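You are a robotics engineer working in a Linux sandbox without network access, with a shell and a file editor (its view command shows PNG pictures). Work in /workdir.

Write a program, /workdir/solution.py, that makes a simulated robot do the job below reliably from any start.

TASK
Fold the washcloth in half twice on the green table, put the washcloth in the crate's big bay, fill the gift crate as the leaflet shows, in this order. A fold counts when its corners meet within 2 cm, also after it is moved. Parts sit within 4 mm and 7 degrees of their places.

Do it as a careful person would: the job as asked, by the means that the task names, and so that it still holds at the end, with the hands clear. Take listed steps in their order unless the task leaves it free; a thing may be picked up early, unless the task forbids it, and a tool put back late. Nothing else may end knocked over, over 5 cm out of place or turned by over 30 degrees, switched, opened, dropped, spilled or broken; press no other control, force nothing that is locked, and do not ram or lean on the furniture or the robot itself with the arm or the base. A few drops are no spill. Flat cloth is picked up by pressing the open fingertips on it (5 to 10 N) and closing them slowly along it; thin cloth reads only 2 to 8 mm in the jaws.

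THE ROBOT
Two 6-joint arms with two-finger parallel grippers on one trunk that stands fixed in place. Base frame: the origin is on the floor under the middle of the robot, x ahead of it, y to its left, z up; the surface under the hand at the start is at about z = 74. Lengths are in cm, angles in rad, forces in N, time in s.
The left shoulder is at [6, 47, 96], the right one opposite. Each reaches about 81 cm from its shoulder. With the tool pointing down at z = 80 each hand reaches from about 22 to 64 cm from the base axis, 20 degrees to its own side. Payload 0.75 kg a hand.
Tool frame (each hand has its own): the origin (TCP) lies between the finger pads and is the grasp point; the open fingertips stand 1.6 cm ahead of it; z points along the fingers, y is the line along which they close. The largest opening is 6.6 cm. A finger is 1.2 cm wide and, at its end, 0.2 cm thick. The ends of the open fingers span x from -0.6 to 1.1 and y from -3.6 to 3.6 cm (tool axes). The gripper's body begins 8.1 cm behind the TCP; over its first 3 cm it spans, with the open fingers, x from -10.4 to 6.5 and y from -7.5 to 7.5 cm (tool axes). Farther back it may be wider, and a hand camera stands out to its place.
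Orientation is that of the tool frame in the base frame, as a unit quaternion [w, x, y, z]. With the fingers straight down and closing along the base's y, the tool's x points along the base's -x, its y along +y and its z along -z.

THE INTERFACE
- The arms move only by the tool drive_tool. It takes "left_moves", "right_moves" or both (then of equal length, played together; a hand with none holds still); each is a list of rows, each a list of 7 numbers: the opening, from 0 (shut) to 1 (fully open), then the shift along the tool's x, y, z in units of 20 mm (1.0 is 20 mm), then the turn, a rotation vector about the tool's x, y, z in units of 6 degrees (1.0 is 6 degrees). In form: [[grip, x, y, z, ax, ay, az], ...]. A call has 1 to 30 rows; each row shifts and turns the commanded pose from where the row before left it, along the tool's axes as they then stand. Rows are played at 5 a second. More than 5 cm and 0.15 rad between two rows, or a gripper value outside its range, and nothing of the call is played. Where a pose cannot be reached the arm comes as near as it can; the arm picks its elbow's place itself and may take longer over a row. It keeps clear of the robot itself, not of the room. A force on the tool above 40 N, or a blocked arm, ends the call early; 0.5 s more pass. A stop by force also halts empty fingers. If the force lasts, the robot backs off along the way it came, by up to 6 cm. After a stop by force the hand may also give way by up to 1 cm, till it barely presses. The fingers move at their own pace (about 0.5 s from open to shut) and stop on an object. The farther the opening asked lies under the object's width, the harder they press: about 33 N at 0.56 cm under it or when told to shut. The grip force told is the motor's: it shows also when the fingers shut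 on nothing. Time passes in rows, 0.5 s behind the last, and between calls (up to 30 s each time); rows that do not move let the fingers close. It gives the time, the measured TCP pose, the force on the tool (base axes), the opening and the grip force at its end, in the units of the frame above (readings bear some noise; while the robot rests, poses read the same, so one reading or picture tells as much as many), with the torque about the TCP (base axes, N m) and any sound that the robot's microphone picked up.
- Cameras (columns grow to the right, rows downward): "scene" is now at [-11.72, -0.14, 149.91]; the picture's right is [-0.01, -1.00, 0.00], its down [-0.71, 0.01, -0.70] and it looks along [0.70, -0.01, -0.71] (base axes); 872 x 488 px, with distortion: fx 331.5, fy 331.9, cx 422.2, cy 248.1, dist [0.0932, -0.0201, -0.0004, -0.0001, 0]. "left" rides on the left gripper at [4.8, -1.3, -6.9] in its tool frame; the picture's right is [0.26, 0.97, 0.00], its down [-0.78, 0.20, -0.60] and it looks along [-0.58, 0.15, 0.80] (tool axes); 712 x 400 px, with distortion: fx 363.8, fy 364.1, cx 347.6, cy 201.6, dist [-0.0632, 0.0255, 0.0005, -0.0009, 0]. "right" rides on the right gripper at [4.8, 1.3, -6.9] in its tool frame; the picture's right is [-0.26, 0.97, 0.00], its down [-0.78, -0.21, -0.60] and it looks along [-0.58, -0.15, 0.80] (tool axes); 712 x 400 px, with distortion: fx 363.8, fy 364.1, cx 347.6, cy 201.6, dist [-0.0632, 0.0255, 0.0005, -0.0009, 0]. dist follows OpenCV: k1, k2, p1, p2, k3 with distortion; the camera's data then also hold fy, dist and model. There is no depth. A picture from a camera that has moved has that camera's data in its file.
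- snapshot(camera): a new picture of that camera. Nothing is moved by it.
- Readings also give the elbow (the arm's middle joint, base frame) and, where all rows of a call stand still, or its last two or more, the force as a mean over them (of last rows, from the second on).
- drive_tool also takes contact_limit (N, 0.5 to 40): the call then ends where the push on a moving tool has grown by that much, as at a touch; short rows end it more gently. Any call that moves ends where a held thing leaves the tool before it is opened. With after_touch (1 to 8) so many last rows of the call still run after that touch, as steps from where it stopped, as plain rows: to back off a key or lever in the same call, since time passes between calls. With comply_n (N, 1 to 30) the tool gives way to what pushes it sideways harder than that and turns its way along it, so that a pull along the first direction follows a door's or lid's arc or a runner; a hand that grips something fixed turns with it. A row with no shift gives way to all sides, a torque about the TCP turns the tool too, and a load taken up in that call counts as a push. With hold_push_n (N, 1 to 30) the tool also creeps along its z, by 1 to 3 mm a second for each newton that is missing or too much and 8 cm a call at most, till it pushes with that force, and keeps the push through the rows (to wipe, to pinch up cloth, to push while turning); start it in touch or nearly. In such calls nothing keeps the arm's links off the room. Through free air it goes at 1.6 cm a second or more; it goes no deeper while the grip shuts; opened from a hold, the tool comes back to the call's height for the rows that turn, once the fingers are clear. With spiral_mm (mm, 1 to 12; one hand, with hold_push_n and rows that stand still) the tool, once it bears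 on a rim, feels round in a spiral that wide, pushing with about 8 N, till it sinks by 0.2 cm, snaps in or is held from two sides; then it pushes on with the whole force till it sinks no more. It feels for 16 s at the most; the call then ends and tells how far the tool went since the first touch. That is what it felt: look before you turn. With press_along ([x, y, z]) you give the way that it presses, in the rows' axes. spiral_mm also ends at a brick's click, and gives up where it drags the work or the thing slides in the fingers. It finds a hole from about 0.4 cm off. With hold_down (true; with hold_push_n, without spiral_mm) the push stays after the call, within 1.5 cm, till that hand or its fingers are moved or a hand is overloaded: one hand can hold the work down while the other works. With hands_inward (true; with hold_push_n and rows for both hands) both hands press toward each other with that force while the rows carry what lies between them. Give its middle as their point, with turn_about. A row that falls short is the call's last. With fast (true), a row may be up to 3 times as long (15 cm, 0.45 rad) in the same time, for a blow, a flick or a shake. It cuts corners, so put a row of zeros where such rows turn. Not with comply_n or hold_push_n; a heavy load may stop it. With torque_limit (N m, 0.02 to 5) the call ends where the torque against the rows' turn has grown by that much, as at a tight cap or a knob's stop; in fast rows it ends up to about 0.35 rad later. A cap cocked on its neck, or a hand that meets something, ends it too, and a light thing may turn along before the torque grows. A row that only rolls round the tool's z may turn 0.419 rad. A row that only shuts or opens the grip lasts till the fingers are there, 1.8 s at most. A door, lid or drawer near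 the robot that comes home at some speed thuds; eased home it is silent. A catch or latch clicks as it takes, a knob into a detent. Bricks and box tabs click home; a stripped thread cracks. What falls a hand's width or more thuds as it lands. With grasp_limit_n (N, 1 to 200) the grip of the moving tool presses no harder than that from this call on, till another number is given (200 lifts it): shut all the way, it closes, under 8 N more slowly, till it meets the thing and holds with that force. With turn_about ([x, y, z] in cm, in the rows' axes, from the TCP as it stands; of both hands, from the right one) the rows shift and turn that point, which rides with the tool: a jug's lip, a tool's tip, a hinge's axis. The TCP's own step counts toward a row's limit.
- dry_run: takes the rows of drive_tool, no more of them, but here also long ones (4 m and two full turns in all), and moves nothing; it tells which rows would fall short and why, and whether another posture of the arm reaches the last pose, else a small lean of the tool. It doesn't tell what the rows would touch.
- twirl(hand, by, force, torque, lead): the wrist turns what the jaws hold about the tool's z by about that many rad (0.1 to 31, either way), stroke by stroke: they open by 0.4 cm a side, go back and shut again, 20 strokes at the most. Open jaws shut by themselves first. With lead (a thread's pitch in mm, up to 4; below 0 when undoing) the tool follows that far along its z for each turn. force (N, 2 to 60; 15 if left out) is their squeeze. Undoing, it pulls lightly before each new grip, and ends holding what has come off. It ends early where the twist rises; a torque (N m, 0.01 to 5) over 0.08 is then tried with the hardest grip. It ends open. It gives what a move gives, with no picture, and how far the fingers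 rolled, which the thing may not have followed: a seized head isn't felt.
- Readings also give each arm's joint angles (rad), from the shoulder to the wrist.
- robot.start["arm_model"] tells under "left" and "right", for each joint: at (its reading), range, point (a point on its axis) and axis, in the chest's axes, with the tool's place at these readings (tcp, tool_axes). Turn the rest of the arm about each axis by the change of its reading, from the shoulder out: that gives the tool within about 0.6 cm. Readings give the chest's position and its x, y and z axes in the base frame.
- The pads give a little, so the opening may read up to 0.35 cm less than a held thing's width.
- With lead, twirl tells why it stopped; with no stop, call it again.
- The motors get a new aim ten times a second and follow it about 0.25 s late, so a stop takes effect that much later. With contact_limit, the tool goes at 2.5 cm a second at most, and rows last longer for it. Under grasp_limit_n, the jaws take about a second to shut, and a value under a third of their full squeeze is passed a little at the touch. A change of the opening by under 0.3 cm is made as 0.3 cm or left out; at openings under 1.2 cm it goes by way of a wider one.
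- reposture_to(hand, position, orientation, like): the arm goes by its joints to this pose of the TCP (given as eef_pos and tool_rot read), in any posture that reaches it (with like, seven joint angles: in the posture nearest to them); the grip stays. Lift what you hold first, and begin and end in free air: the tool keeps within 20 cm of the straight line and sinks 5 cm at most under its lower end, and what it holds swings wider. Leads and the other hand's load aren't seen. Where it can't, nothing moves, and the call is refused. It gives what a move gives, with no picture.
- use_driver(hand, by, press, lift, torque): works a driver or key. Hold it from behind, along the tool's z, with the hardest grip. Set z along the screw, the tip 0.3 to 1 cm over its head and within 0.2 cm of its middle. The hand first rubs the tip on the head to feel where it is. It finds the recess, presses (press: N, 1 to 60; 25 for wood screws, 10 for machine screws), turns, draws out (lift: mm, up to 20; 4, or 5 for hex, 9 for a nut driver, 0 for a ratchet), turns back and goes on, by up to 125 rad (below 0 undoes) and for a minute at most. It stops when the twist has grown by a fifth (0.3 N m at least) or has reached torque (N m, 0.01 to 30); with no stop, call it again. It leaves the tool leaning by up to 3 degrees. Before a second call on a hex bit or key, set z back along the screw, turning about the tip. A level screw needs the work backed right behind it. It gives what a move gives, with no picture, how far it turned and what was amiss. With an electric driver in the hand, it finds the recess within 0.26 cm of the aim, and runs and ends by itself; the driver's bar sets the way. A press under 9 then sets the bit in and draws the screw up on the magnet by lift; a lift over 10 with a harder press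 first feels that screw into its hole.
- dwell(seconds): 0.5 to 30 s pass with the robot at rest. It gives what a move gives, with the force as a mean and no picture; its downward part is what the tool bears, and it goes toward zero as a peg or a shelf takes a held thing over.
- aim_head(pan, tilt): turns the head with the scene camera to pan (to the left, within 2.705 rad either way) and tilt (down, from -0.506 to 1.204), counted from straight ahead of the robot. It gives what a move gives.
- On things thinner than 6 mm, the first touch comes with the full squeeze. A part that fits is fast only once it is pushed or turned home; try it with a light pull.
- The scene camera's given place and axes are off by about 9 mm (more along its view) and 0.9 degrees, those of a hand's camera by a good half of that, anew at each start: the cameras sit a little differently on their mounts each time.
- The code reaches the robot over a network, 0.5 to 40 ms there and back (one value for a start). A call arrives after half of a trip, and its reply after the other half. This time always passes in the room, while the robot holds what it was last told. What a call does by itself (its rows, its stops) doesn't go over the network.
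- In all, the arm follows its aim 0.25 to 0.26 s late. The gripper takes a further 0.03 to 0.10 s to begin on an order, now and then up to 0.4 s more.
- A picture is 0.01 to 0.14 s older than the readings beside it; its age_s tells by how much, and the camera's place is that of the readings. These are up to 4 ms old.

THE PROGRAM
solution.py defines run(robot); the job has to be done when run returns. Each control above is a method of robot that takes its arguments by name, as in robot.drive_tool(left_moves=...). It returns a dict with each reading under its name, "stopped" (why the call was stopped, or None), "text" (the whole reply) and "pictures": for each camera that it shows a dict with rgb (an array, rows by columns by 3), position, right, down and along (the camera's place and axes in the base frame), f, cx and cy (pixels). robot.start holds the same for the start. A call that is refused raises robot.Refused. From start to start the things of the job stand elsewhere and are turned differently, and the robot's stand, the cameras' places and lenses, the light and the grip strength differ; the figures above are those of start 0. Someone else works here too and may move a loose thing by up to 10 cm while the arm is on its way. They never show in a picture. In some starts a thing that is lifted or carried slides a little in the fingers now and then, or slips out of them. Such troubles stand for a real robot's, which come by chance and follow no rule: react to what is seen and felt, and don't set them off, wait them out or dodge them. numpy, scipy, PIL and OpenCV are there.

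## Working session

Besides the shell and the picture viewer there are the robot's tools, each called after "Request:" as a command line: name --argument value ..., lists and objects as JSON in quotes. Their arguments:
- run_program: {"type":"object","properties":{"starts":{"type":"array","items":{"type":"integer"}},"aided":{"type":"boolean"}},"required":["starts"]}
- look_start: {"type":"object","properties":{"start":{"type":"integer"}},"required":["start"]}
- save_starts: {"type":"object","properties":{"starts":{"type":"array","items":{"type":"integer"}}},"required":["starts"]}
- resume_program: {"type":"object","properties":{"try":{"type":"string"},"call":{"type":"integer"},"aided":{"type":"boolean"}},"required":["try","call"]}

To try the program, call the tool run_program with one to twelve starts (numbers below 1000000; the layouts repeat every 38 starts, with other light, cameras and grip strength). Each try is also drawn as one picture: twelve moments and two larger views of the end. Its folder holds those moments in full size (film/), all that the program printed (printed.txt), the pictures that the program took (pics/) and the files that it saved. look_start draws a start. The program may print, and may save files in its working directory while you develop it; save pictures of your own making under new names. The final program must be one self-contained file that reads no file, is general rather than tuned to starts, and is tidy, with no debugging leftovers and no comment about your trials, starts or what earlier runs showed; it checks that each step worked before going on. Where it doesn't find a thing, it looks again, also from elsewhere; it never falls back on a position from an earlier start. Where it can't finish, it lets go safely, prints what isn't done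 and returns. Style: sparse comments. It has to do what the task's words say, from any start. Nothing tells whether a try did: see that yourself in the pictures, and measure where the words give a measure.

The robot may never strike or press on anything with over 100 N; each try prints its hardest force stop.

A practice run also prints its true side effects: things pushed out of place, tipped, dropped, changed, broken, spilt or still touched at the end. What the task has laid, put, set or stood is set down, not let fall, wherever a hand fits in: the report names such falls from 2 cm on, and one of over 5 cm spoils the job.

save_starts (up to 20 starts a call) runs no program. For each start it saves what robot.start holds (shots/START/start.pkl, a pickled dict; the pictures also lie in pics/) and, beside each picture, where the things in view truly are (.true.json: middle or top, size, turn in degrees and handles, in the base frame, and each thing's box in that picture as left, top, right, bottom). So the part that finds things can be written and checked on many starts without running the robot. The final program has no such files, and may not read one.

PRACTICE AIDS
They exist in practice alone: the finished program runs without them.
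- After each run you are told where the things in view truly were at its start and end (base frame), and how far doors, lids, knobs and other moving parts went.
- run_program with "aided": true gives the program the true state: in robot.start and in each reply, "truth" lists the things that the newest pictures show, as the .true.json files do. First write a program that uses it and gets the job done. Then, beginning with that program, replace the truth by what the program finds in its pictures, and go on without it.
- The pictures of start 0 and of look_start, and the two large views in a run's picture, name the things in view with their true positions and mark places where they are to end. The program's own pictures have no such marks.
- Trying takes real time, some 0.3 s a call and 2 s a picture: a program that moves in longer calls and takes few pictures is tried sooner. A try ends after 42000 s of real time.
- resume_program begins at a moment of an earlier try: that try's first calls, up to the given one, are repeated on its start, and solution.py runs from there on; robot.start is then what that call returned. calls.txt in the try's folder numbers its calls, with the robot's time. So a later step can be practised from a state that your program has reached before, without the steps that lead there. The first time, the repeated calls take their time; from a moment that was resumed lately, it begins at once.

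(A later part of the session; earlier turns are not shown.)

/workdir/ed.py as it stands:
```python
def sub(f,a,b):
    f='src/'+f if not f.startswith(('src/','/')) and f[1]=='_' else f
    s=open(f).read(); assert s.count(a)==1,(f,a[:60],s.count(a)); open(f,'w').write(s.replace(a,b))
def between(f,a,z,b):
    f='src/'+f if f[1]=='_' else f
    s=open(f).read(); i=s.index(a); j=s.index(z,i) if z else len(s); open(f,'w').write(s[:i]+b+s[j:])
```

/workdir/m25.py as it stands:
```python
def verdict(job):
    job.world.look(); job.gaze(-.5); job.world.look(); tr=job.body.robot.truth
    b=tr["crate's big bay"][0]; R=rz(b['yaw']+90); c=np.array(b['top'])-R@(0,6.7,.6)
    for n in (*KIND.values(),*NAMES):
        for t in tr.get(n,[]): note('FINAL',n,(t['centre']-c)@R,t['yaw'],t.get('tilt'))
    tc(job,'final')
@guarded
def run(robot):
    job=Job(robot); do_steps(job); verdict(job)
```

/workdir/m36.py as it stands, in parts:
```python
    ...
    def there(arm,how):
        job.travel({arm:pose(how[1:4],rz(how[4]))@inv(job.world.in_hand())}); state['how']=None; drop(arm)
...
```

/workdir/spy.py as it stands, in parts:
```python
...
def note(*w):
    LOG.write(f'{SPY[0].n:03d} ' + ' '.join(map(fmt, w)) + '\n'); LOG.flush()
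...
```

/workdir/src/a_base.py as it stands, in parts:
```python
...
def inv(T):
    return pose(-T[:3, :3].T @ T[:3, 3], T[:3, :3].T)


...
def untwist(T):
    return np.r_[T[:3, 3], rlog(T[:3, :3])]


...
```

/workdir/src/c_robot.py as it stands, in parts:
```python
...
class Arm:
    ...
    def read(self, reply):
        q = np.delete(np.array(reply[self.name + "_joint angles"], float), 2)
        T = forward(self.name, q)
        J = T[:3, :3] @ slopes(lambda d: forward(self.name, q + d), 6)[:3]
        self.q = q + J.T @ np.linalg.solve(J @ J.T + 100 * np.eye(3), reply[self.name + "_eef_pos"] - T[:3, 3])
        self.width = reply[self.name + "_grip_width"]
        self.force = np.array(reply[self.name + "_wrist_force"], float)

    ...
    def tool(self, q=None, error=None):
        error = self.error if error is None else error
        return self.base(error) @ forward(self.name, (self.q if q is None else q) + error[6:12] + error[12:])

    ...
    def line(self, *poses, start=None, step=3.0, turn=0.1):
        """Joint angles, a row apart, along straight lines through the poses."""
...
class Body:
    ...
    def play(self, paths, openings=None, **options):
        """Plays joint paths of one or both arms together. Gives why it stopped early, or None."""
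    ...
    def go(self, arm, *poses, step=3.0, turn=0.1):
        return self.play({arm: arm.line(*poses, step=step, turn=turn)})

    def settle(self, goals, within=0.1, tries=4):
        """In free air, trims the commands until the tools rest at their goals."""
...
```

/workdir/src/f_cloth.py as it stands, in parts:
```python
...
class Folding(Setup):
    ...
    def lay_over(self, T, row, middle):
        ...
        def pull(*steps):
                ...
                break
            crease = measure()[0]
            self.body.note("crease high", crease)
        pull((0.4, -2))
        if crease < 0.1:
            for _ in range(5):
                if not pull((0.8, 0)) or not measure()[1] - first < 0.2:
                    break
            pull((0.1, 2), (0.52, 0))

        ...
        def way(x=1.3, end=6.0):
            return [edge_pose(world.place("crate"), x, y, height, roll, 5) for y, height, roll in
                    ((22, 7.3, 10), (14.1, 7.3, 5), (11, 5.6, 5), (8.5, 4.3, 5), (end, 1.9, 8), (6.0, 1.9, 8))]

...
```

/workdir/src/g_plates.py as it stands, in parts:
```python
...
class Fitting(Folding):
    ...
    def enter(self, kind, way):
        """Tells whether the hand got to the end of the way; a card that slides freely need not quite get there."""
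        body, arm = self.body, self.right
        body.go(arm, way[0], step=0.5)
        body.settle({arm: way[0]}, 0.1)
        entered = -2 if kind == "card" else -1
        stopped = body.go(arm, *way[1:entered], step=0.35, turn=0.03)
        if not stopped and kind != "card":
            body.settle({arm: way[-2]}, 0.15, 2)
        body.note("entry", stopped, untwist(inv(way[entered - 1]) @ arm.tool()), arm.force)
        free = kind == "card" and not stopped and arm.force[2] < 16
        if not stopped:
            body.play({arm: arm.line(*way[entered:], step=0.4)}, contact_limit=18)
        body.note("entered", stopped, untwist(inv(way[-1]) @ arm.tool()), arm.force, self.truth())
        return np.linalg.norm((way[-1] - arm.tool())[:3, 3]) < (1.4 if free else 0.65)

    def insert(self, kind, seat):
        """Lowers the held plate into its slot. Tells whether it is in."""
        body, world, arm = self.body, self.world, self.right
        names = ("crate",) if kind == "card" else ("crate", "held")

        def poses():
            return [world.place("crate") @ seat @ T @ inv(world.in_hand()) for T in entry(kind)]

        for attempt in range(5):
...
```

```bash
cd /workdir; awk '$1>=325 && $1<=352' runs/094_start82/log.txt | grep -vE " (jar|fit|observe) " | cut -c1-220; sed -n 332,345p runs/094_start82/calls.txt; ls runs/094_start82/pics | grep png | tail -14 | tr '\n' ' '; for s in 84 88; do grep -E "^3[0-9]+ (entry|entered|stands)" runs/094_start$s/log.txt | cut -c1-200; done
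```

```text
326 straddle None [ 0.14 -0.26  0.13 -0.    0.   -0.  ]
329 clamp right [ 0.26  0.08 -0.08 -0.01  0.   -0.  ] 0.07 (true [-4.9 42.4  8.8] est [-4.85 42.39  8.89] yaw -89.00 -89.50 tilt 2 1.00 crate [ 38.3 -40. ])
332 gauged (true [-4.4 42.   8.4] est [-4.34 41.77  8.36] yaw -89.00 -88.80 tilt 40 39.90 crate [ 38.3 -40. ])
335 hover (true [-11.1   5.9   9.8] est [-11.22   5.91  10.4 ] yaw -91.00 -90.20 tilt 20 12.20 crate [ 38.3 -40. ])
338 STOPPED drive_tool stopped in row 24 (right hand): the force on the tool passed its limit at 42 N (the readings are from after the stop); the commanded pose is now the measured one
338 entry stopped in row 24 (right hand): the force on the tool passed its limit at 42 N (the readings are from after the stop); the commanded pose is now the measured one [-0.88  0.3  -0.58  0.01 -0.    0.  ] [-1.5 -0.7
338 entered stopped in row 24 (right hand): the force on the tool passed its limit at 42 N (the readings are from after the stop); the commanded pose is now the measured one [-1.48  0.14 -1.6   0.02 -0.03 -0.  ] [-1.5 -0
342 wide 1 0.87 29.21 (0.87 10.14)
342 gauged (true [-4.6 41.9  8.5] est [-4.45 41.81  8.48] yaw -103.00 -102.60 tilt 44 44.10 crate [ 38.4 -40. ])
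345 hover (true [-10.8   6.   10.2] est [-10.83   5.95  10.26] yaw -91.00 -90.90 tilt 13 12.60 crate [ 38.4 -40. ])
351 entry None [ 0.21  0.17 -0.17  0.01  0.01  0.01] [-7.4 -7.2  5.6]
352 entered None [-0.03  0.01 -0.02  0.01  0.    0.  ] [0.4 0.9 2.3] (true [-10.3   6.    4.5] est [-10.3    6.03   4.47] yaw -90.00 -90.30 tilt 1 0.40 crate [ 38.4 -40. ])
332 484.1 s snapshot
333 488.3 s drive_tool
334 488.3 s snapshot
335 488.4 s snapshot
336 489.6 s drive_tool
337 490.3 s drive_tool
338 495.8 s drive_tool
339 497.6 s drive_tool
340 498.3 s reposture_to
341 503.5 s drive_tool
342 503.5 s snapshot
343 509.4 s drive_tool
344 509.4 s snapshot
345 509.6 s snapshot
334_right.png 343_right.png 345_left.png 353_scene.png 354_right.png 362_left.png 364_scene.png 365_right.png 372_left.png 374_scene.png 375_right.png 384_right.png 386_scene.png 388_scene.png 368 entry None [-0.89  0.11 -0.69  0.01 -0.02 -0.01] [-9.3 -5.3 29.5]
369 entered None [-1.41 -0.08 -1.03  0.01 -0.03 -0.01] [-9.4 -4.9 36.9] (true [-10.3   6.6   5.9] est [-10.2    7.1    5.93] yaw -90.00 -90.00 tilt 18 2.00 crate [ 38.4 -30. ])
381 entry None [ 0.21  0.1  -0.08 -0.    0.01  0.01] [-1.8 -2.9  2.7]
382 entered None [-0.38 -0.04 -0.32  0.   -0.01  0.  ] [-0.2  1.4  2.8] (true [-10.4   6.    5.1] est [-10.27   6.14   4.95] yaw -90.00 -90.30 tilt 1 0.30 crate [ 38.4 -29.9])
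384 stands True 0.07 (true [-10.4   5.9   4. ] est [-10.3    6.05   4.06] yaw -90.00 -90.00 tilt 0 0.00 crate [ 38.4 -29.9])
354 entry None [-0.76  0.1  -0.46  0.01 -0.02 -0.  ] [-7.  -3.3 22.1]
355 entered None [-1.11 -0.09 -0.54  0.01 -0.02 -0.  ] [-6.3 -0.2 22.8] (true [-10.3   6.6   6. ] est [-10.19   6.94   5.36] yaw -90.00 -90.00 tilt 16 1.30 crate [ 38.3 -30. ])
364 entry None [ 0.12  0.13 -0.1  -0.    0.01  0.  ] [-1.2 -1.   2.5]
365 entered None [-0.65 -0.09 -0.7   0.   -0.01  0.  ] [0.  1.7 2.8] (true [-10.3   6.1   5.4] est [-10.22   6.13   5.41] yaw -90.00 -90.10 tilt 2 0.30 crate [ 38.3 -30. ])
367 stands True 0.04 (true [-10.4   6.    4. ] est [-10.34   6.04   3.97] yaw -91.00 -90.10 tilt 0 0.00 crate [ 38.3 -30. ])
```

```bash
cd /workdir; cat > t66.py <<'EOF'
import glob,re,sys
for f in sorted(glob.glob('runs/*/log.txt')):
    if f[5:8]<(sys.argv[1] if len(sys.argv)>1 else '053'): continue
    L=open(f).read().split('\n'); g=None
    for l in L:
        if ' gauged' in l: g=l
        if g and ' hover' in l: h=re.sub(r'crate.*','',l[10:]).replace('.00','')
        if g and ' entry ' in l: print(f[5:17],re.sub(r'\s+',' ',h+' | '+re.sub(r'stopped in.*measured one','STOP',l[10:])))
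        if 'DONE' in l: g=None
EOF
python3 t66.py
```

```text
053_start90/ (true [-10.7 6.5 10.4] est [-10.71 6.57 10.4 ] yaw -90 -91.20 tilt 12 11.90 | None [ 0.32 0.1 -0.1 -0.01 -0. 0.01] [-4.4 -7.7 7.7]
053_start92/ (true [-11.1 6.3 10.4] est [-11.09 6.09 10.41] yaw -90 -90.80 tilt 13 12.20 | None [ 0.42 0.1 -0.22 -0. 0.01 0.01] [-3.2 -4.9 5.4]
069_start59/ (true [-10.7 6.5 10.5] est [-10.74 6.37 10.49] yaw -91 -90.90 tilt 12 12.30 | None [ 0.24 -0.02 -0.05 -0. 0.01 0. ] [-2.3 -4. 4.4]
069_start63/ (true [-10.4 6.4 10.5] est [-10.43 6.13 10.63] yaw -91 -90.30 tilt 12 12.40 | None [ 0.5 0.09 -0.05 -0.01 0.01 0.01] [-6.5 -8.5 7.8]
071_start43/ (true [-10.6 6.4 10.5] est [-10.64 6.17 10.4 ] yaw -90 -90.40 tilt 12 12 | None [ 0.39 0.14 -0.07 -0.01 0.01 0.01] [-3.5 -6.1 6.8]
071_start49/ (true [-10.8 6.6 10.2] est [-10.88 6.42 10.2 ] yaw -90 -90.60 tilt 12 12.20 | None [ 0.27 0.19 -0.07 -0. 0.01 0.01] [-4.1 -6.3 7.2]
071_start51/ (true [-11. 6.6 10.2] est [-10.97 6.27 10.31] yaw -90 -90.30 tilt 12 11.90 | None [ 0.29 -0.13 -0.1 0. 0. 0. ] [-2.2 -4.4 4.5]
079_start119 (true [-10.8 6.2 10.5] est [-10.83 6. 10.4 ] yaw 90 -90.70 tilt 13 12.50 | None [ 0.12 0.1 0.11 -0.01 0.01 -0. ] [-2. -1.5 1.8]
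091_start56/ (true [-10.8 6.5 10.3] est [-10.92 6.35 10.34] yaw -90 -90.50 tilt 12 11.80 | None [-0.66 0.12 -0.27 0.01 -0.01 0. ] [-8.9 -5. 27.1]
091_start56/ (true [-11.3 6.1 10.1] est [-11.27 6.13 10.05] yaw -90 -89.70 tilt 12 12.50 | None [ 0.18 0.17 -0.18 0. 0. 0. ] [-5.4 -7.7 5. ]
091_start56/ (true [-11. 6.2 10.2] est [-11.12 6.16 10.22] yaw -90 -90.10 tilt 12 12.50 | None [ 0.13 0.03 -0.12 0. 0.01 0.01] [-6. -5.4 6.5]
091_start56/ (true [-11. 5.9 10.2] est [-11.03 5.75 10.22] yaw -91 -90.40 tilt 13 12.80 | None [ 0.05 -0.02 -0.1 0. 0.01 0. ] [-0.8 -3.8 3.4]
091_start56/ (true [-10.99 5.91 10.3 ] est [-11.03 5.9 10.31] yaw -90 -89.60 tilt 13 12.50 | None [ 0.19 -0.02 -0.1 0. 0. 0.01] [-2.6 -5.1 3.8]
091_start61/ (true [-10.9 6.3 10.5] est [-11.02 6.16 10.55] yaw -90 -90.70 tilt 13 12.20 | None [ 0.27 -0.09 0.14 0. 0.01 0. ] [-2. -3.6 4.4]
091_start68/ (true [-10.8 6.4 10.3] est [-10.85 6.23 10.27] yaw -90 -90.70 tilt 13 12.40 | None [ 0.37 0.15 -0.06 -0. 0.01 0.01] [-4.6 -7.9 7.6]
091_start75/ (true [-10.9 6.3 10.4] est [-10.88 6.13 10.35] yaw -91 -90.80 tilt 12 12.10 | None [ 0.39 0.18 -0.04 0. 0.01 0. ] [-2.8 -6.9 6.6]
093_start53/ (true [-10.5 6.6 10.4] est [-10.46 6.34 10.29] yaw -91 -90.70 tilt 12 12.20 | None [-0.11 -0.08 -0.07 0. 0. 0. ] [-1.1 -1. 2.8]
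094_start77/ (true [-10.8 6.3 10.6] est [-10.87 6.15 10.47] yaw -90 -90.60 tilt 12 12.20 | None [ 0.45 0.21 0.12 -0. 0.01 0. ] [-2. -4.6 6.2]
094_start78/ (true [-10.8 6.3 10.2] est [-10.81 6.19 10.29] yaw -90 -90.80 tilt 13 12.30 | None [ 0.29 0.15 -0.12 -0. 0. 0. ] [-3.9 -6.5 5.5]
094_start79/ (true [-10.7 6.4 10.6] est [-10.74 6.22 10.57] yaw -91 -90.90 tilt 12 12.30 | None [ 0.48 0.05 0.16 -0.01 0.01 0.01] [-3.7 -5.1 4.8]
094_start82/ (true [-11.1 5.9 9.8] est [-11.22 5.91 10.4 ] yaw -91 -90.20 tilt 20 12.20 | STOP [-0.88 0.3 -0.58 0.01 -0. 0. ] [-1.5 -0.7 5.4]
094_start82/ (true [-10.8 6. 10.2] est [-10.83 5.95 10.26] yaw -91 -90.90 tilt 13 12.60 | None [ 0.21 0.17 -0.17 0.01 0.01 0.01] [-7.4 -7.2 5.6]
094_start83/ (true [-10.9 6.4 10.4] est [-10.98 6.19 10.31] yaw -90 -90.40 tilt 12 12.20 | None [ 0.39 0.17 -0.15 -0.01 0.01 0. ] [-3.5 -8.6 6.7]
094_start84/ (true [-10.7 6.3 9.9] est [-10.77 6.3 10.38] yaw -91 -90.70 tilt 16 12.10 | None [-0.89 0.11 -0.69 0.01 -0.02 -0.01] [-9.3 -5.3 29.5]
094_start84/ (true [-11.1 6.1 10.4] est [-11.05 6.08 10.18] yaw -90 -90.30 tilt 13 12.80 | None [ 0.21 0.1 -0.08 -0. 0.01 0.01] [-1.8 -2.9 2.7]
094_start88/ (true [-11. 6.2 10.2] est [-10.93 6.1 10.38] yaw -91 -90.60 tilt 15 12.20 | None [-0.76 0.1 -0.46 0.01 -0.02 -0. ] [-7. -3.3 22.1]
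094_start88/ (true [-11. 6. 10.4] est [-10.95 5.93 10.32] yaw -91 -90.60 tilt 13 12.50 | None [ 0.12 0.13 -0.1 -0. 0.01 0. ] [-1.2 -1. 2.5]
094_start96/ (true [-10.7 6.4 10.3] est [-10.68 6.22 10.25] yaw -90 -90.60 tilt 12 12.10 | None [ 0.29 0.12 -0.04 -0.01 0. 0.01] [-5.7 -8. 8. ]
```

```bash
cd /workdir; cat > tmp/e.py <<'EOF'
from ed import *
sub('f_cloth.py','pull((0.1, 2), (0.52, 0))','pull((0.1, 2), (0.78, 0))')
between('g_plates.py','''        stopped = body.go(arm, *way[1:entered], step=0.35, turn=0.03)''','''    def insert(''','''        stopped = body.play({arm: arm.line(*way[1:entered], step=0.35, turn=0.03)}, contact_limit=26)
        body.note("entry", stopped, untwist(inv(way[entered - 1]) @ arm.tool()), arm.force)
        if stopped or arm.force[2] > 18:
            return False
        if kind != "card":
            body.settle({arm: way[-2]}, 0.15, 2)
        body.play({arm: arm.line(*way[entered:], step=0.4)}, contact_limit=18)
        body.note("entered", untwist(inv(way[-1]) @ arm.tool()), arm.force, self.truth())
        return np.linalg.norm((way[-1] - arm.tool())[:3, 3]) < (1.4 if kind == "card" else 0.65)

''')
sub('g_plates.py','a card that slides freely need not quite get there.','a card may be left to slide the last bit.')
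EOF
python3 -c "exec(open('tmp/e.py').read())"; grep -h " entry " runs/09[14]*/log.txt | grep -v stopped | sed 's/.*\] \[//; s/\]//' | awk '{print $3}' | sort -n | tail -12 | tr '\n' ' '; ./build.sh spy.py kit.py full.py m25.py
```

```text
5. 5.5 5.6 6.2 6.5 6.6 6.7 7.6 8. 22.1 27.1 29.5 2418 solution.py
```

Request:
run_program --starts '[114,86,128,103,118,85,95,98,100,102]' --aided true

```text
start 114: the program ran to its end; ended at 576 s after 409 calls; force stops 0; side effects: none; picture: runs/095_start114/film.png
truly, at the start (base frame, cm): washcloth middle [48.6, 6.9, 74.4], its own corners [[33.4, 21.1, 74.3], [34.1, -8.1, 74.3], [63.3, -7.2, 74.4], [63.1, 21.8, 74.3]], 98% lying open; green table top [65.5, -3.0, 74.0], turned -90.0 degrees; crate's big bay top [38.3, -23.3, 74.6], turned -90.0 degrees; long divider middle [42.2, 31.2, 76.5], turned -108.0 degrees; short divider middle [38.9, 35.6, 76.5], turned -108.0 degrees; short divider middle [34.6, 37.0, 76.5], turned -108.0 degrees; gift card middle [33.6, 26.4, 77.2], turned -108.0 degrees; bath oil bottle middle [68.2, -17.7, 78.9], turned -158.0 degrees; bath foam bottle middle [60.1, -37.6, 78.9], turned 52.0 degrees; bath salt jar middle [54.5, -25.8, 77.7], turned -105.0 degrees; body scrub jar middle [79.7, -38.3, 77.7], turned 30.0 degrees; body butter jar middle [56.4, -52.3, 77.2], turned 41.0 degrees; clay mask jar middle [55.2, -18.2, 77.2], turned -180.0 degrees; divider rack middle [37.9, 32.6, 74.7], turned -108.0 degrees; lane divider middle [61.0, -80.5, 76.9], turned -90.0 degrees
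truly, at the end (base frame, cm): washcloth middle [40.5, -22.0, 76.1], its own corners [[46.9, -15.1, 75.4], [46.3, -16.3, 78.0], [47.3, -15.6, 77.9], [47.7, -15.0, 77.9]], 25% lying open; green table top [65.5, -3.0, 74.0], turned -90.0 degrees; crate's big bay top [38.6, -24.4, 74.6], turned -91.0 degrees; long divider middle [38.3, -41.2, 76.7], turned 179.0 degrees; short divider middle [41.5, -41.3, 76.7], turned -91.0 degrees; short divider middle [35.1, -41.2, 76.7], turned -90.0 degrees; gift card middle [28.2, -25.0, 78.0], turned -91.0 degrees; bath oil bottle middle [44.9, -37.9, 79.5], turned 130.0 degrees; bath foam bottle middle [44.8, -44.4, 79.5], turned -4.0 degrees; bath salt jar middle [38.5, -38.0, 78.3], turned -100.0 degrees; body scrub jar middle [38.5, -44.3, 78.3], turned 70.0 degrees; body butter jar middle [32.1, -37.7, 77.8], turned 2.0 degrees; clay mask jar middle [31.8, -44.4, 77.8], turned -166.0 degrees; divider rack middle [37.7, 32.6, 74.7], turned -108.0 degrees; gift crate middle [38.2, -31.1, 76.6], turned -91.0 degrees

start 86: the program ran to its end; ended at 518 s after 345 calls; force stops 0; side effects: none; picture: runs/095_start86/film.png
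truly, at the start (base frame, cm): washcloth middle [47.7, 7.0, 74.4], its own corners [[33.0, 21.8, 74.3], [32.8, -7.7, 74.3], [62.1, -7.5, 74.4], [62.5, 21.6, 74.3]], 99% lying open; green table top [65.5, -3.0, 74.0], turned -90.0 degrees; crate's big bay top [38.3, -23.3, 74.6], turned -90.0 degrees; long divider middle [44.6, 31.0, 76.5], turned -108.0 degrees; short divider middle [41.4, 35.4, 76.5], turned -108.0 degrees; short divider middle [37.1, 36.8, 76.5], turned -108.0 degrees; gift card middle [36.0, 26.2, 77.2], turned -108.0 degrees; bath oil bottle middle [61.0, -31.3, 78.9], turned -81.0 degrees; bath foam bottle middle [68.8, -22.5, 78.9], turned -72.0 degrees; bath salt jar middle [57.5, -16.3, 77.7], turned -69.0 degrees; body scrub jar middle [61.5, -44.0, 77.7], turned -80.0 degrees; body butter jar middle [72.8, -34.3, 77.2], turned 57.0 degrees; clay mask jar middle [53.5, -24.6, 77.2], turned 78.0 degrees; gift crate middle [38.0, -30.0, 76.6], turned -90.0 degrees; divider rack middle [40.4, 32.4, 74.7], turned -108.0 degrees
truly, at the end (base frame, cm): washcloth middle [40.3, -22.4, 76.1], its own corners [[46.6, -15.1, 76.6], [45.1, -15.9, 77.6], [46.4, -15.1, 77.7], [47.3, -16.4, 75.7]], 23% lying open; green table top [65.5, -3.0, 74.0], turned -90.0 degrees; crate's big bay top [38.4, -24.7, 74.6], turned -90.0 degrees; long divider middle [38.4, -41.5, 76.7], turned -180.0 degrees; short divider middle [41.6, -41.5, 76.7], turned -90.0 degrees; short divider middle [35.1, -41.6, 76.7], turned -90.0 degrees; gift card middle [28.1, -25.4, 78.0], turned -90.0 degrees; bath oil bottle middle [45.0, -38.3, 79.5], turned -52.0 degrees; bath foam bottle middle [44.8, -44.8, 79.5], turned -48.0 degrees; bath salt jar middle [38.5, -38.2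, 78.3], turned -56.0 degrees; body scrub jar middle [38.5, -44.8, 78.3], turned -128.0 degrees; body butter jar middle [31.9, -38.3, 77.8], turned 2.0 degrees; clay mask jar middle [32.0, -44.7, 77.8], turned 99.0 degrees; gift crate middle [38.1, -31.4, 76.6], turned -90.0 degrees; divider rack middle [38.9, 17.2, 74.7], turned -119.0 degrees

start 128: the program ran to its end; ended at 530 s after 361 calls; force stops 0; side effects: none; picture: runs/095_start128/film.png
truly, at the start (base frame, cm): washcloth middle [40.6, 7.0, 74.4], its own corners [[26.1, 22.0, 74.3], [25.3, -7.4, 74.3], [54.6, -7.9, 74.4], [55.9, 21.0, 74.3]], 100% lying open; green table top [65.5, -3.0, 74.0], turned -90.0 degrees; crate's big bay top [38.3, -23.3, 74.6], turned -90.0 degrees; long divider middle [38.8, 35.3, 76.5], turned -59.0 degrees; short divider middle [33.3, 35.7, 76.5], turned -59.0 degrees; short divider middle [29.4, 33.4, 76.5], turned -59.0 degrees; gift card middle [36.8, 25.7, 77.2], turned -59.0 degrees; bath oil bottle middle [58.4, -38.6, 78.9], turned 176.0 degrees; bath foam bottle middle [59.2, -47.2, 78.9], turned 171.0 degrees; bath salt jar middle [64.5, -13.5, 77.7], turned -125.0 degrees; body scrub jar middle [62.3, -23.5, 77.7], turned 150.0 degrees; body butter jar middle [53.4, -20.9, 77.2], turned -75.0 degrees; clay mask jar middle [71.8, -46.3, 77.2], turned -25.0 degrees; divider rack middle [35.0, 33.0, 74.7], turned -59.0 degrees; lane divider middle [61.0, -80.5, 76.9], turned -90.0 degrees; lane divider middle [61.0, -85.5, 76.9], turned -90.0 degrees
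truly, at the end (base frame, cm): washcloth middle [40.5, -22.5, 75.9], its own corners [[46.7, -15.5, 74.9], [47.6, -16.6, 76.7], [47.6, -15.2, 76.1], [47.5, -15.0, 75.5]], 26% lying open; green table top [65.5, -3.0, 74.0], turned -90.0 degrees; crate's big bay top [38.5, -24.5, 74.6], turned -90.0 degrees; long divider middle [38.5, -41.2, 76.7], turned 180.0 degrees; short divider middle [41.7, -41.3, 76.7], turned -90.0 degrees; short divider middle [35.3, -41.2, 76.7], turned 90.0 degrees; gift card middle [28.2, -25.1, 78.0], turned -90.0 degrees; bath oil bottle middle [44.9, -38.1, 79.5], turned -148.0 degrees; bath foam bottle middle [45.1, -44.6, 79.5], turned 125.0 degrees; bath salt jar middle [38.7, -37.9, 78.3], turned 160.0 degrees; body scrub jar middle [38.5, -44.6, 78.3], turned 81.0 degrees; body butter jar middle [32.0, -37.9, 77.8], turned -60.0 degrees; clay mask jar middle [32.0, -44.6, 77.8], turned -71.0 degrees; divider rack middle [34.8, 32.9, 74.7], turned -58.0 degrees; gift crate middle [38.2, -31.2, 76.6], turned -90.0 degrees

start 103: the program ran to its end; ended at 299 s after 210 calls; force stops 0; side effects: none; picture: runs/095_start103/film.png
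truly, at the start (base frame, cm): washcloth middle [46.8, 6.9, 74.4], its own corners [[32.2, 21.8, 74.3], [31.7, -7.5, 74.3], [60.9, -7.7, 74.4], [61.8, 21.2, 74.3]], 99% lying open; green table top [65.5, -3.0, 74.0], turned -90.0 degrees; crate's big bay top [38.3, -23.3, 74.6], turned -90.0 degrees; long divider middle [49.5, 31.2, 76.5], turned -108.0 degrees; short divider middle [46.2, 35.6, 76.5], turned -108.0 degrees; short divider middle [41.9, 37.0, 76.5], turned -108.0 degrees; gift card middle [40.9, 26.4, 77.2], turned -108.0 degrees; bath oil bottle middle [65.8, -50.3, 78.9], turned 149.0 degrees; bath foam bottle middle [66.1, -8.0, 78.9], turned 112.0 degrees; bath salt jar middle [56.0, -38.0, 77.7], turned 125.0 degrees; body scrub jar middle [79.1, -39.1, 77.7], turned 106.0 degrees; body butter jar middle [62.9, -26.6, 77.2], turned 171.0 degrees; clay mask jar middle [61.7, -18.3, 77.2], turned -77.0 degrees; gift crate middle [38.0, -30.0, 76.6], turned -90.0 degrees; divider rack middle [45.2, 32.6, 74.7], turned -108.0 degrees
truly, at the end (base frame, cm): washcloth middle [40.1, -22.6, 76.0], its own corners [[46.8, -15.5, 75.2], [46.9, -16.5, 77.0], [47.0, -15.4, 76.7], [47.0, -15.4, 76.1]], 24% lying open; green table top [65.5, -3.0, 74.0], turned -90.0 degrees; crate's big bay top [38.4, -25.0, 74.6], turned -90.0 degrees; long divider middle [38.5, -41.7, 76.7], turned -180.0 degrees; short divider middle [41.5, -5.4, 76.1], turned -89.0 degrees; short divider middle [41.7, 37.0, 76.5], turned -108.0 degrees; gift card middle [40.8, 26.4, 77.2], turned -108.0 degrees; bath oil bottle middle [65.8, -50.3, 78.9], turned 149.0 degrees; bath foam bottle middle [66.1, -8.0, 78.9], turned 112.0 degrees; bath salt jar middle [56.0, -38.0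, 77.7], turned 125.0 degrees; body scrub jar middle [79.1, -39.1, 77.7], turned 106.0 degrees; body butter jar middle [62.9, -26.6, 77.2], turned 171.0 degrees; clay mask jar middle [61.7, -18.3, 77.2], turned -77.0 degrees; gift crate middle [38.2, -31.7, 76.6], turned -90.0 degrees; divider rack middle [45.1, 32.6, 74.7], turned -108.0 degrees
TROUBLE the first short divider the short plate does not go in

start 118: the program ran to its end; ended at 514 s after 349 calls; force stops 0; side effects: none; picture: runs/095_start118/film.png
truly, at the start (base frame, cm): washcloth middle [50.5, -4.3, 74.4], its own corners [[34.8, 9.6, 74.3], [36.4, -19.7, 74.3], [65.6, -18.0, 74.4], [64.6, 11.0, 74.3]], 99% lying open; green table top [65.5, -13.0, 74.0], turned -90.0 degrees; crate's big bay top [38.3, -33.3, 74.6], turned -90.0 degrees; long divider middle [44.8, 26.4, 76.5], turned -66.0 degrees; short divider middle [39.4, 27.5, 76.5], turned -66.0 degrees; short divider middle [35.3, 25.6, 76.5], turned -66.0 degrees; gift card middle [41.6, 17.1, 77.2], turned -66.0 degrees; bath oil bottle middle [69.8, -46.2, 78.9], turned -117.0 degrees; bath foam bottle middle [53.4, -24.4, 78.9], turned -78.0 degrees; bath salt jar middle [74.1, -35.9, 77.7], turned 129.0 degrees; body scrub jar middle [54.3, -49.1, 77.7], turned -89.0 degrees; body butter jar middle [64.6, -26.0, 77.2], turned -66.0 degrees; clay mask jar middle [62.9, -36.8, 77.2], turned -95.0 degrees; gift crate middle [38.0, -40.0, 76.6], turned -90.0 degrees; divider rack middle [40.7, 24.5, 74.7], turned -66.0 degrees
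truly, at the end (base frame, cm): washcloth middle [40.3, -31.2, 75.9], its own corners [[46.6, -23.8, 75.6], [47.0, -25.7, 77.1], [47.0, -24.2, 77.2], [47.3, -23.8, 76.9]], 25% lying open; green table top [65.5, -13.0, 74.0], turned -90.0 degrees; crate's big bay top [38.3, -33.3, 74.6], turned -90.0 degrees; long divider middle [38.3, -50.1, 76.7], turned -180.0 degrees; short divider middle [41.5, -50.1, 76.7], turned -90.0 degrees; short divider middle [35.1, -50.1, 76.7], turned -90.0 degrees; gift card middle [28.0, -34.0, 78.0], turned -90.0 degrees; bath oil bottle middle [44.8, -47.0, 79.5], turned -73.0 degrees; bath foam bottle middle [44.8, -53.1, 79.5], turned -148.0 degrees; bath salt jar middle [38.3, -46.7, 78.3], turned 75.0 degrees; body scrub jar middle [38.4, -53.5, 78.3], turned -132.0 degrees; body butter jar middle [32.0, -46.8, 77.8], turned -41.0 degrees; clay mask jar middle [31.8, -53.3, 77.8], turned -149.0 degrees; gift crate middle [38.0, -40.0, 76.6], turned -90.0 degrees; divider rack middle [40.6, 24.5, 74.7], turned -66.0 degrees

start 85: the program ran to its end; ended at 508 s after 341 calls; force stops 0; side effects: none; picture: runs/095_start85/film.png
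truly, at the start (base frame, cm): washcloth middle [52.3, 4.4, 74.4], its own corners [[37.0, 18.7, 74.3], [37.8, -10.8, 74.3], [67.1, -9.7, 74.4], [66.8, 19.2, 74.3]], 99% lying open; green table top [65.5, -3.0, 74.0], turned -90.0 degrees; crate's big bay top [38.3, -23.3, 74.6], turned -90.0 degrees; long divider middle [36.9, 36.1, 76.5], turned -105.0 degrees; short divider middle [33.4, 40.3, 76.5], turned -105.0 degrees; short divider middle [29.0, 41.5, 76.5], turned -105.0 degrees; gift card middle [28.6, 30.8, 77.2], turned -105.0 degrees; bath oil bottle middle [73.3, -49.4, 78.9], turned 125.0 degrees; bath foam bottle middle [61.6, -18.0, 78.9], turned -129.0 degrees; bath salt jar middle [66.3, -39.7, 77.7], turned -68.0 degrees; body scrub jar middle [55.2, -39.1, 77.7], turned -110.0 degrees; body butter jar middle [55.4, -27.1, 77.2], turned -136.0 degrees; clay mask jar middle [65.3, -30.4, 77.2], turned -25.0 degrees; gift crate middle [38.0, -30.0, 76.6], turned -90.0 degrees; divider rack middle [32.5, 37.2, 74.7], turned -105.0 degrees
truly, at the end (base frame, cm): washcloth middle [40.1, -20.3, 76.1], its own corners [[46.6, -13.8, 75.9], [46.2, -14.7, 78.7], [46.8, -14.1, 78.7], [47.0, -13.8, 78.2]], 24% lying open; green table top [65.5, -3.0, 74.0], turned -90.0 degrees; crate's big bay top [38.2, -23.3, 74.6], turned -90.0 degrees; long divider middle [38.2, -40.0, 76.7], turned 180.0 degrees; short divider middle [41.4, -40.0, 76.7], turned -90.0 degrees; short divider middle [35.0, -40.0, 76.7], turned -91.0 degrees; gift card middle [27.9, -23.9, 78.0], turned -90.0 degrees; bath oil bottle middle [44.5, -36.6, 79.5], turned 83.0 degrees; bath foam bottle middle [44.8, -43.4, 79.5], turned -111.0 degrees; bath salt jar middle [38.2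, -36.8, 78.3], turned -30.0 degrees; body scrub jar middle [38.3, -43.2, 78.3], turned -166.0 degrees; body butter jar middle [31.7, -36.6, 77.8], turned 157.0 degrees; clay mask jar middle [31.5, -43.3, 77.8], turned 10.0 degrees; divider rack middle [32.3, 37.2, 74.7], turned -105.0 degrees; gift crate middle [37.9, -30.0, 76.6], turned -90.0 degrees

start 95: the program ran to its end; ended at 579 s after 400 calls; force stops 0; side effects: none; picture: runs/095_start95/film.png
truly, at the start (base frame, cm): washcloth middle [42.4, 6.2, 74.4], its own corners [[28.4, 21.7, 74.3], [26.7, -7.7, 74.3], [55.9, -9.2, 74.4], [58.1, 19.7, 74.3]], 99% lying open; green table top [65.5, -3.0, 74.0], turned -90.0 degrees; crate's big bay top [38.3, -23.3, 74.6], turned -90.0 degrees; long divider middle [44.6, 37.1, 76.5], turned -55.0 degrees; short divider middle [39.1, 37.1, 76.5], turned -55.0 degrees; short divider middle [35.4, 34.5, 76.5], turned -55.0 degrees; gift card middle [43.3, 27.4, 77.2], turned -55.0 degrees; bath oil bottle middle [72.3, -46.7, 78.9], turned 131.0 degrees; bath foam bottle middle [60.9, -18.0, 78.9], turned 154.0 degrees; bath salt jar middle [65.5, -27.9, 77.7], turned -113.0 degrees; body scrub jar middle [57.5, -41.0, 77.7], turned -82.0 degrees; body butter jar middle [75.8, -37.5, 77.2], turned -140.0 degrees; clay mask jar middle [57.9, -30.1, 77.2], turned 91.0 degrees; gift crate middle [38.0, -30.0, 76.6], turned -90.0 degrees; divider rack middle [40.9, 34.5, 74.7], turned -55.0 degrees
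truly, at the end (base frame, cm): washcloth middle [40.2, -21.0, 76.0], its own corners [[46.1, -13.8, 76.0], [46.9, -15.5, 77.4], [47.2, -14.3, 77.5], [47.0, -13.8, 77.3]], 25% lying open; green table top [65.5, -3.0, 74.0], turned -90.0 degrees; crate's big bay top [38.4, -23.3, 74.6], turned -90.0 degrees; long divider middle [38.4, -40.1, 76.7], turned 180.0 degrees; short divider middle [41.6, -40.2, 76.7], turned -90.0 degrees; short divider middle [35.2, -40.1, 76.7], turned -90.0 degrees; gift card middle [28.0, -23.9, 78.0], turned -90.0 degrees; bath oil bottle middle [44.7, -37.1, 79.5], turned 175.0 degrees; bath foam bottle middle [44.8, -43.5, 79.5], turned 170.0 degrees; bath salt jar middle [38.6, -36.9, 78.3], turned -85.0 degrees; body scrub jar middle [38.5, -43.4, 78.3], turned -43.0 degrees; body butter jar middle [31.8, -36.9, 77.8], turned 168.0 degrees; clay mask jar middle [31.7, -43.3, 77.8], turned 28.0 degrees; divider rack middle [40.7, 34.4, 74.7], turned -54.0 degrees; gift crate middle [38.1, -30.0, 76.6], turned -90.0 degrees

start 98: the program ran to its end; ended at 506 s after 350 calls; force stops 0; side effects: none; picture: runs/095_start98/film.png
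truly, at the start (base frame, cm): washcloth middle [49.3, -3.7, 74.4], its own corners [[34.2, 10.8, 74.3], [34.6, -18.6, 74.3], [63.9, -17.9, 74.4], [64.0, 11.0, 74.3]], 99% lying open; crate's big bay top [38.3, -33.3, 74.6], turned -90.0 degrees; long divider middle [36.4, 27.9, 76.5], turned -101.0 degrees; short divider middle [32.6, 31.8, 76.5], turned -101.0 degrees; short divider middle [28.2, 32.7, 76.5], turned -101.0 degrees; gift card middle [28.5, 22.0, 77.2], turned -101.0 degrees; bath oil bottle middle [59.9, -41.3, 78.9], turned 122.0 degrees; bath foam bottle middle [54.7, -24.3, 78.9], turned -126.0 degrees; bath salt jar middle [61.3, -50.5, 77.7], turned 163.0 degrees; body scrub jar middle [72.2, -50.0, 77.7], turned 180.0 degrees; body butter jar middle [62.5, -30.7, 77.2], turned 4.0 degrees; clay mask jar middle [73.9, -35.3, 77.2], turned -101.0 degrees; gift crate middle [38.0, -40.0, 76.6], turned -90.0 degrees; divider rack middle [32.0, 28.7, 74.7], turned -101.0 degrees
truly, at the end (base frame, cm): washcloth middle [40.6, -31.0, 76.0], its own corners [[46.7, -23.8, 75.4], [46.7, -24.9, 77.4], [47.0, -23.8, 77.7], [47.3, -23.8, 76.9]], 24% lying open; green table top [65.5, -13.0, 74.0], turned -90.0 degrees; crate's big bay top [38.3, -33.3, 74.6], turned -90.0 degrees; long divider middle [38.2, -50.1, 76.7], turned 180.0 degrees; short divider middle [41.4, -50.1, 76.7], turned -90.0 degrees; short divider middle [35.0, -50.0, 76.7], turned -90.0 degrees; gift card middle [27.9, -34.0, 78.0], turned -90.0 degrees; bath oil bottle middle [44.8, -46.8, 79.5], turned 162.0 degrees; bath foam bottle middle [44.8, -53.3, 79.5], turned 164.0 degrees; bath salt jar middle [38.3, -46.9, 78.3], turned -148.0 degrees; body scrub jar middle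 [38.0, -53.3, 78.3], turned -133.0 degrees; body butter jar middle [31.7, -46.9, 77.8], turned 107.0 degrees; clay mask jar middle [31.7, -53.4, 77.8], turned -66.0 degrees; gift crate middle [38.0, -40.0, 76.6], turned -90.0 degrees; divider rack middle [31.8, 28.8, 74.7], turned -100.0 degrees

start 100: the program ran to its end; ended at 491 s after 341 calls; force stops 0; side effects: none; picture: runs/095_start100/film.png
truly, at the start (base frame, cm): washcloth middle [49.2, 5.4, 74.4], its own corners [[34.4, 20.2, 74.3], [34.3, -9.2, 74.3], [63.5, -9.1, 74.4], [64.2, 19.9, 74.3]], 99% lying open; green table top [65.5, -3.0, 74.0], turned -90.0 degrees; crate's big bay top [38.3, -23.3, 74.6], turned -90.0 degrees; long divider middle [43.2, 34.3, 76.5], turned -115.0 degrees; short divider middle [40.5, 39.1, 76.5], turned -115.0 degrees; short divider middle [36.5, 41.1, 76.5], turned -115.0 degrees; gift card middle [34.1, 30.7, 77.2], turned -115.0 degrees; bath oil bottle middle [58.0, -41.8, 78.9], turned -51.0 degrees; bath foam bottle middle [70.1, -35.9, 78.9], turned 2.0 degrees; bath salt jar middle [61.8, -17.0, 77.7], turned 1.0 degrees; body scrub jar middle [69.2, -26.1, 77.7], turned 60.0 degrees; body butter jar middle [54.7, -23.3, 77.2], turned -86.0 degrees; clay mask jar middle [59.1, -30.8, 77.2], turned 101.0 degrees; gift crate middle [38.0, -30.0, 76.6], turned -90.0 degrees; divider rack middle [39.2, 36.2, 74.7], turned -115.0 degrees
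truly, at the end (base frame, cm): washcloth middle [40.3, -20.8, 76.0], its own corners [[47.2, -13.9, 75.3], [46.7, -15.3, 77.1], [47.4, -14.3, 77.0], [47.6, -13.9, 76.5]], 24% lying open; green table top [65.5, -3.0, 74.0], turned -90.0 degrees; crate's big bay top [38.3, -23.3, 74.6], turned -90.0 degrees; long divider middle [38.2, -40.1, 76.7], turned 180.0 degrees; short divider middle [41.4, -40.1, 76.7], turned -90.0 degrees; short divider middle [35.0, -40.1, 76.7], turned -91.0 degrees; gift card middle [28.0, -24.0, 78.0], turned -91.0 degrees; bath oil bottle middle [44.7, -36.9, 79.5], turned -12.0 degrees; bath foam bottle middle [44.4, -43.8, 79.5], turned 36.0 degrees; bath salt jar middle [38.2, -36.8, 78.3], turned 17.0 degrees; body scrub jar middle [38.1, -43.3, 78.3], turned 81.0 degrees; body butter jar middle [31.6, -36.7, 77.8], turned -68.0 degrees; clay mask jar middle [31.6, -43.3, 77.8], turned 129.0 degrees; divider rack middle [39.0, 36.3, 74.7], turned -115.0 degrees; gift crate middle [38.0, -30.0, 76.6], turned -90.0 degrees

start 102: the program ran to its end; ended at 551 s after 381 calls; force stops 0; side effects: none; picture: runs/095_start102/film.png
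truly, at the start (base frame, cm): washcloth middle [44.5, -5.7, 74.4], its own corners [[29.9, 9.4, 74.3], [29.3, -20.0, 74.3], [58.5, -20.5, 74.4], [59.7, 8.5, 74.3]], 100% lying open; green table top [65.5, -13.0, 74.0], turned -90.0 degrees; crate's big bay top [38.3, -33.3, 74.6], turned -90.0 degrees; long divider middle [40.3, 28.5, 76.5], turned -86.0 degrees; short divider middle [35.6, 31.4, 76.5], turned -86.0 degrees; short divider middle [31.1, 31.0, 76.5], turned -86.0 degrees; gift card middle [34.1, 20.8, 77.2], turned -86.0 degrees; bath oil bottle middle [66.7, -34.1, 78.9], turned -150.0 degrees; bath foam bottle middle [65.0, -25.6, 78.9], turned 150.0 degrees; bath salt jar middle [75.6, -42.3, 77.7], turned 21.0 degrees; body scrub jar middle [56.0, -50.1, 77.7], turned -22.0 degrees; body butter jar middle [58.2, -34.7, 77.2], turned -111.0 degrees; clay mask jar middle [66.9, -46.7, 77.2], turned 20.0 degrees; gift crate middle [38.0, -40.0, 76.6], turned -90.0 degrees; divider rack middle [35.8, 28.2, 74.7], turned -86.0 degrees
truly, at the end (base frame, cm): washcloth middle [40.0, -30.7, 76.0], its own corners [[46.1, -23.7, 75.7], [46.4, -24.8, 77.8], [46.8, -23.8, 78.0], [47.0, -23.7, 77.3]], 25% lying open; green table top [65.5, -13.0, 74.0], turned -90.0 degrees; crate's big bay top [38.3, -33.3, 74.6], turned -90.0 degrees; long divider middle [38.4, -50.1, 76.7], turned -180.0 degrees; short divider middle [41.6, -50.1, 76.7], turned -90.0 degrees; short divider middle [35.2, -50.1, 76.7], turned -90.0 degrees; gift card middle [28.0, -34.0, 78.0], turned -90.0 degrees; bath oil bottle middle [44.7, -46.9, 79.5], turned -117.0 degrees; bath foam bottle middle [45.0, -53.4, 79.5], turned 171.0 degrees; bath salt jar middle [38.6,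 -46.8, 78.3], turned -31.0 degrees; body scrub jar middle [38.3, -53.3, 78.3], turned -64.0 degrees; body butter jar middle [32.0, -46.8, 77.8], turned -79.0 degrees; clay mask jar middle [31.9, -53.4, 77.8], turned 65.0 degrees; gift crate middle [38.0, -40.0, 76.6], turned -90.0 degrees; divider rack middle [35.4, 28.2, 74.7], turned -85.0 degrees
```

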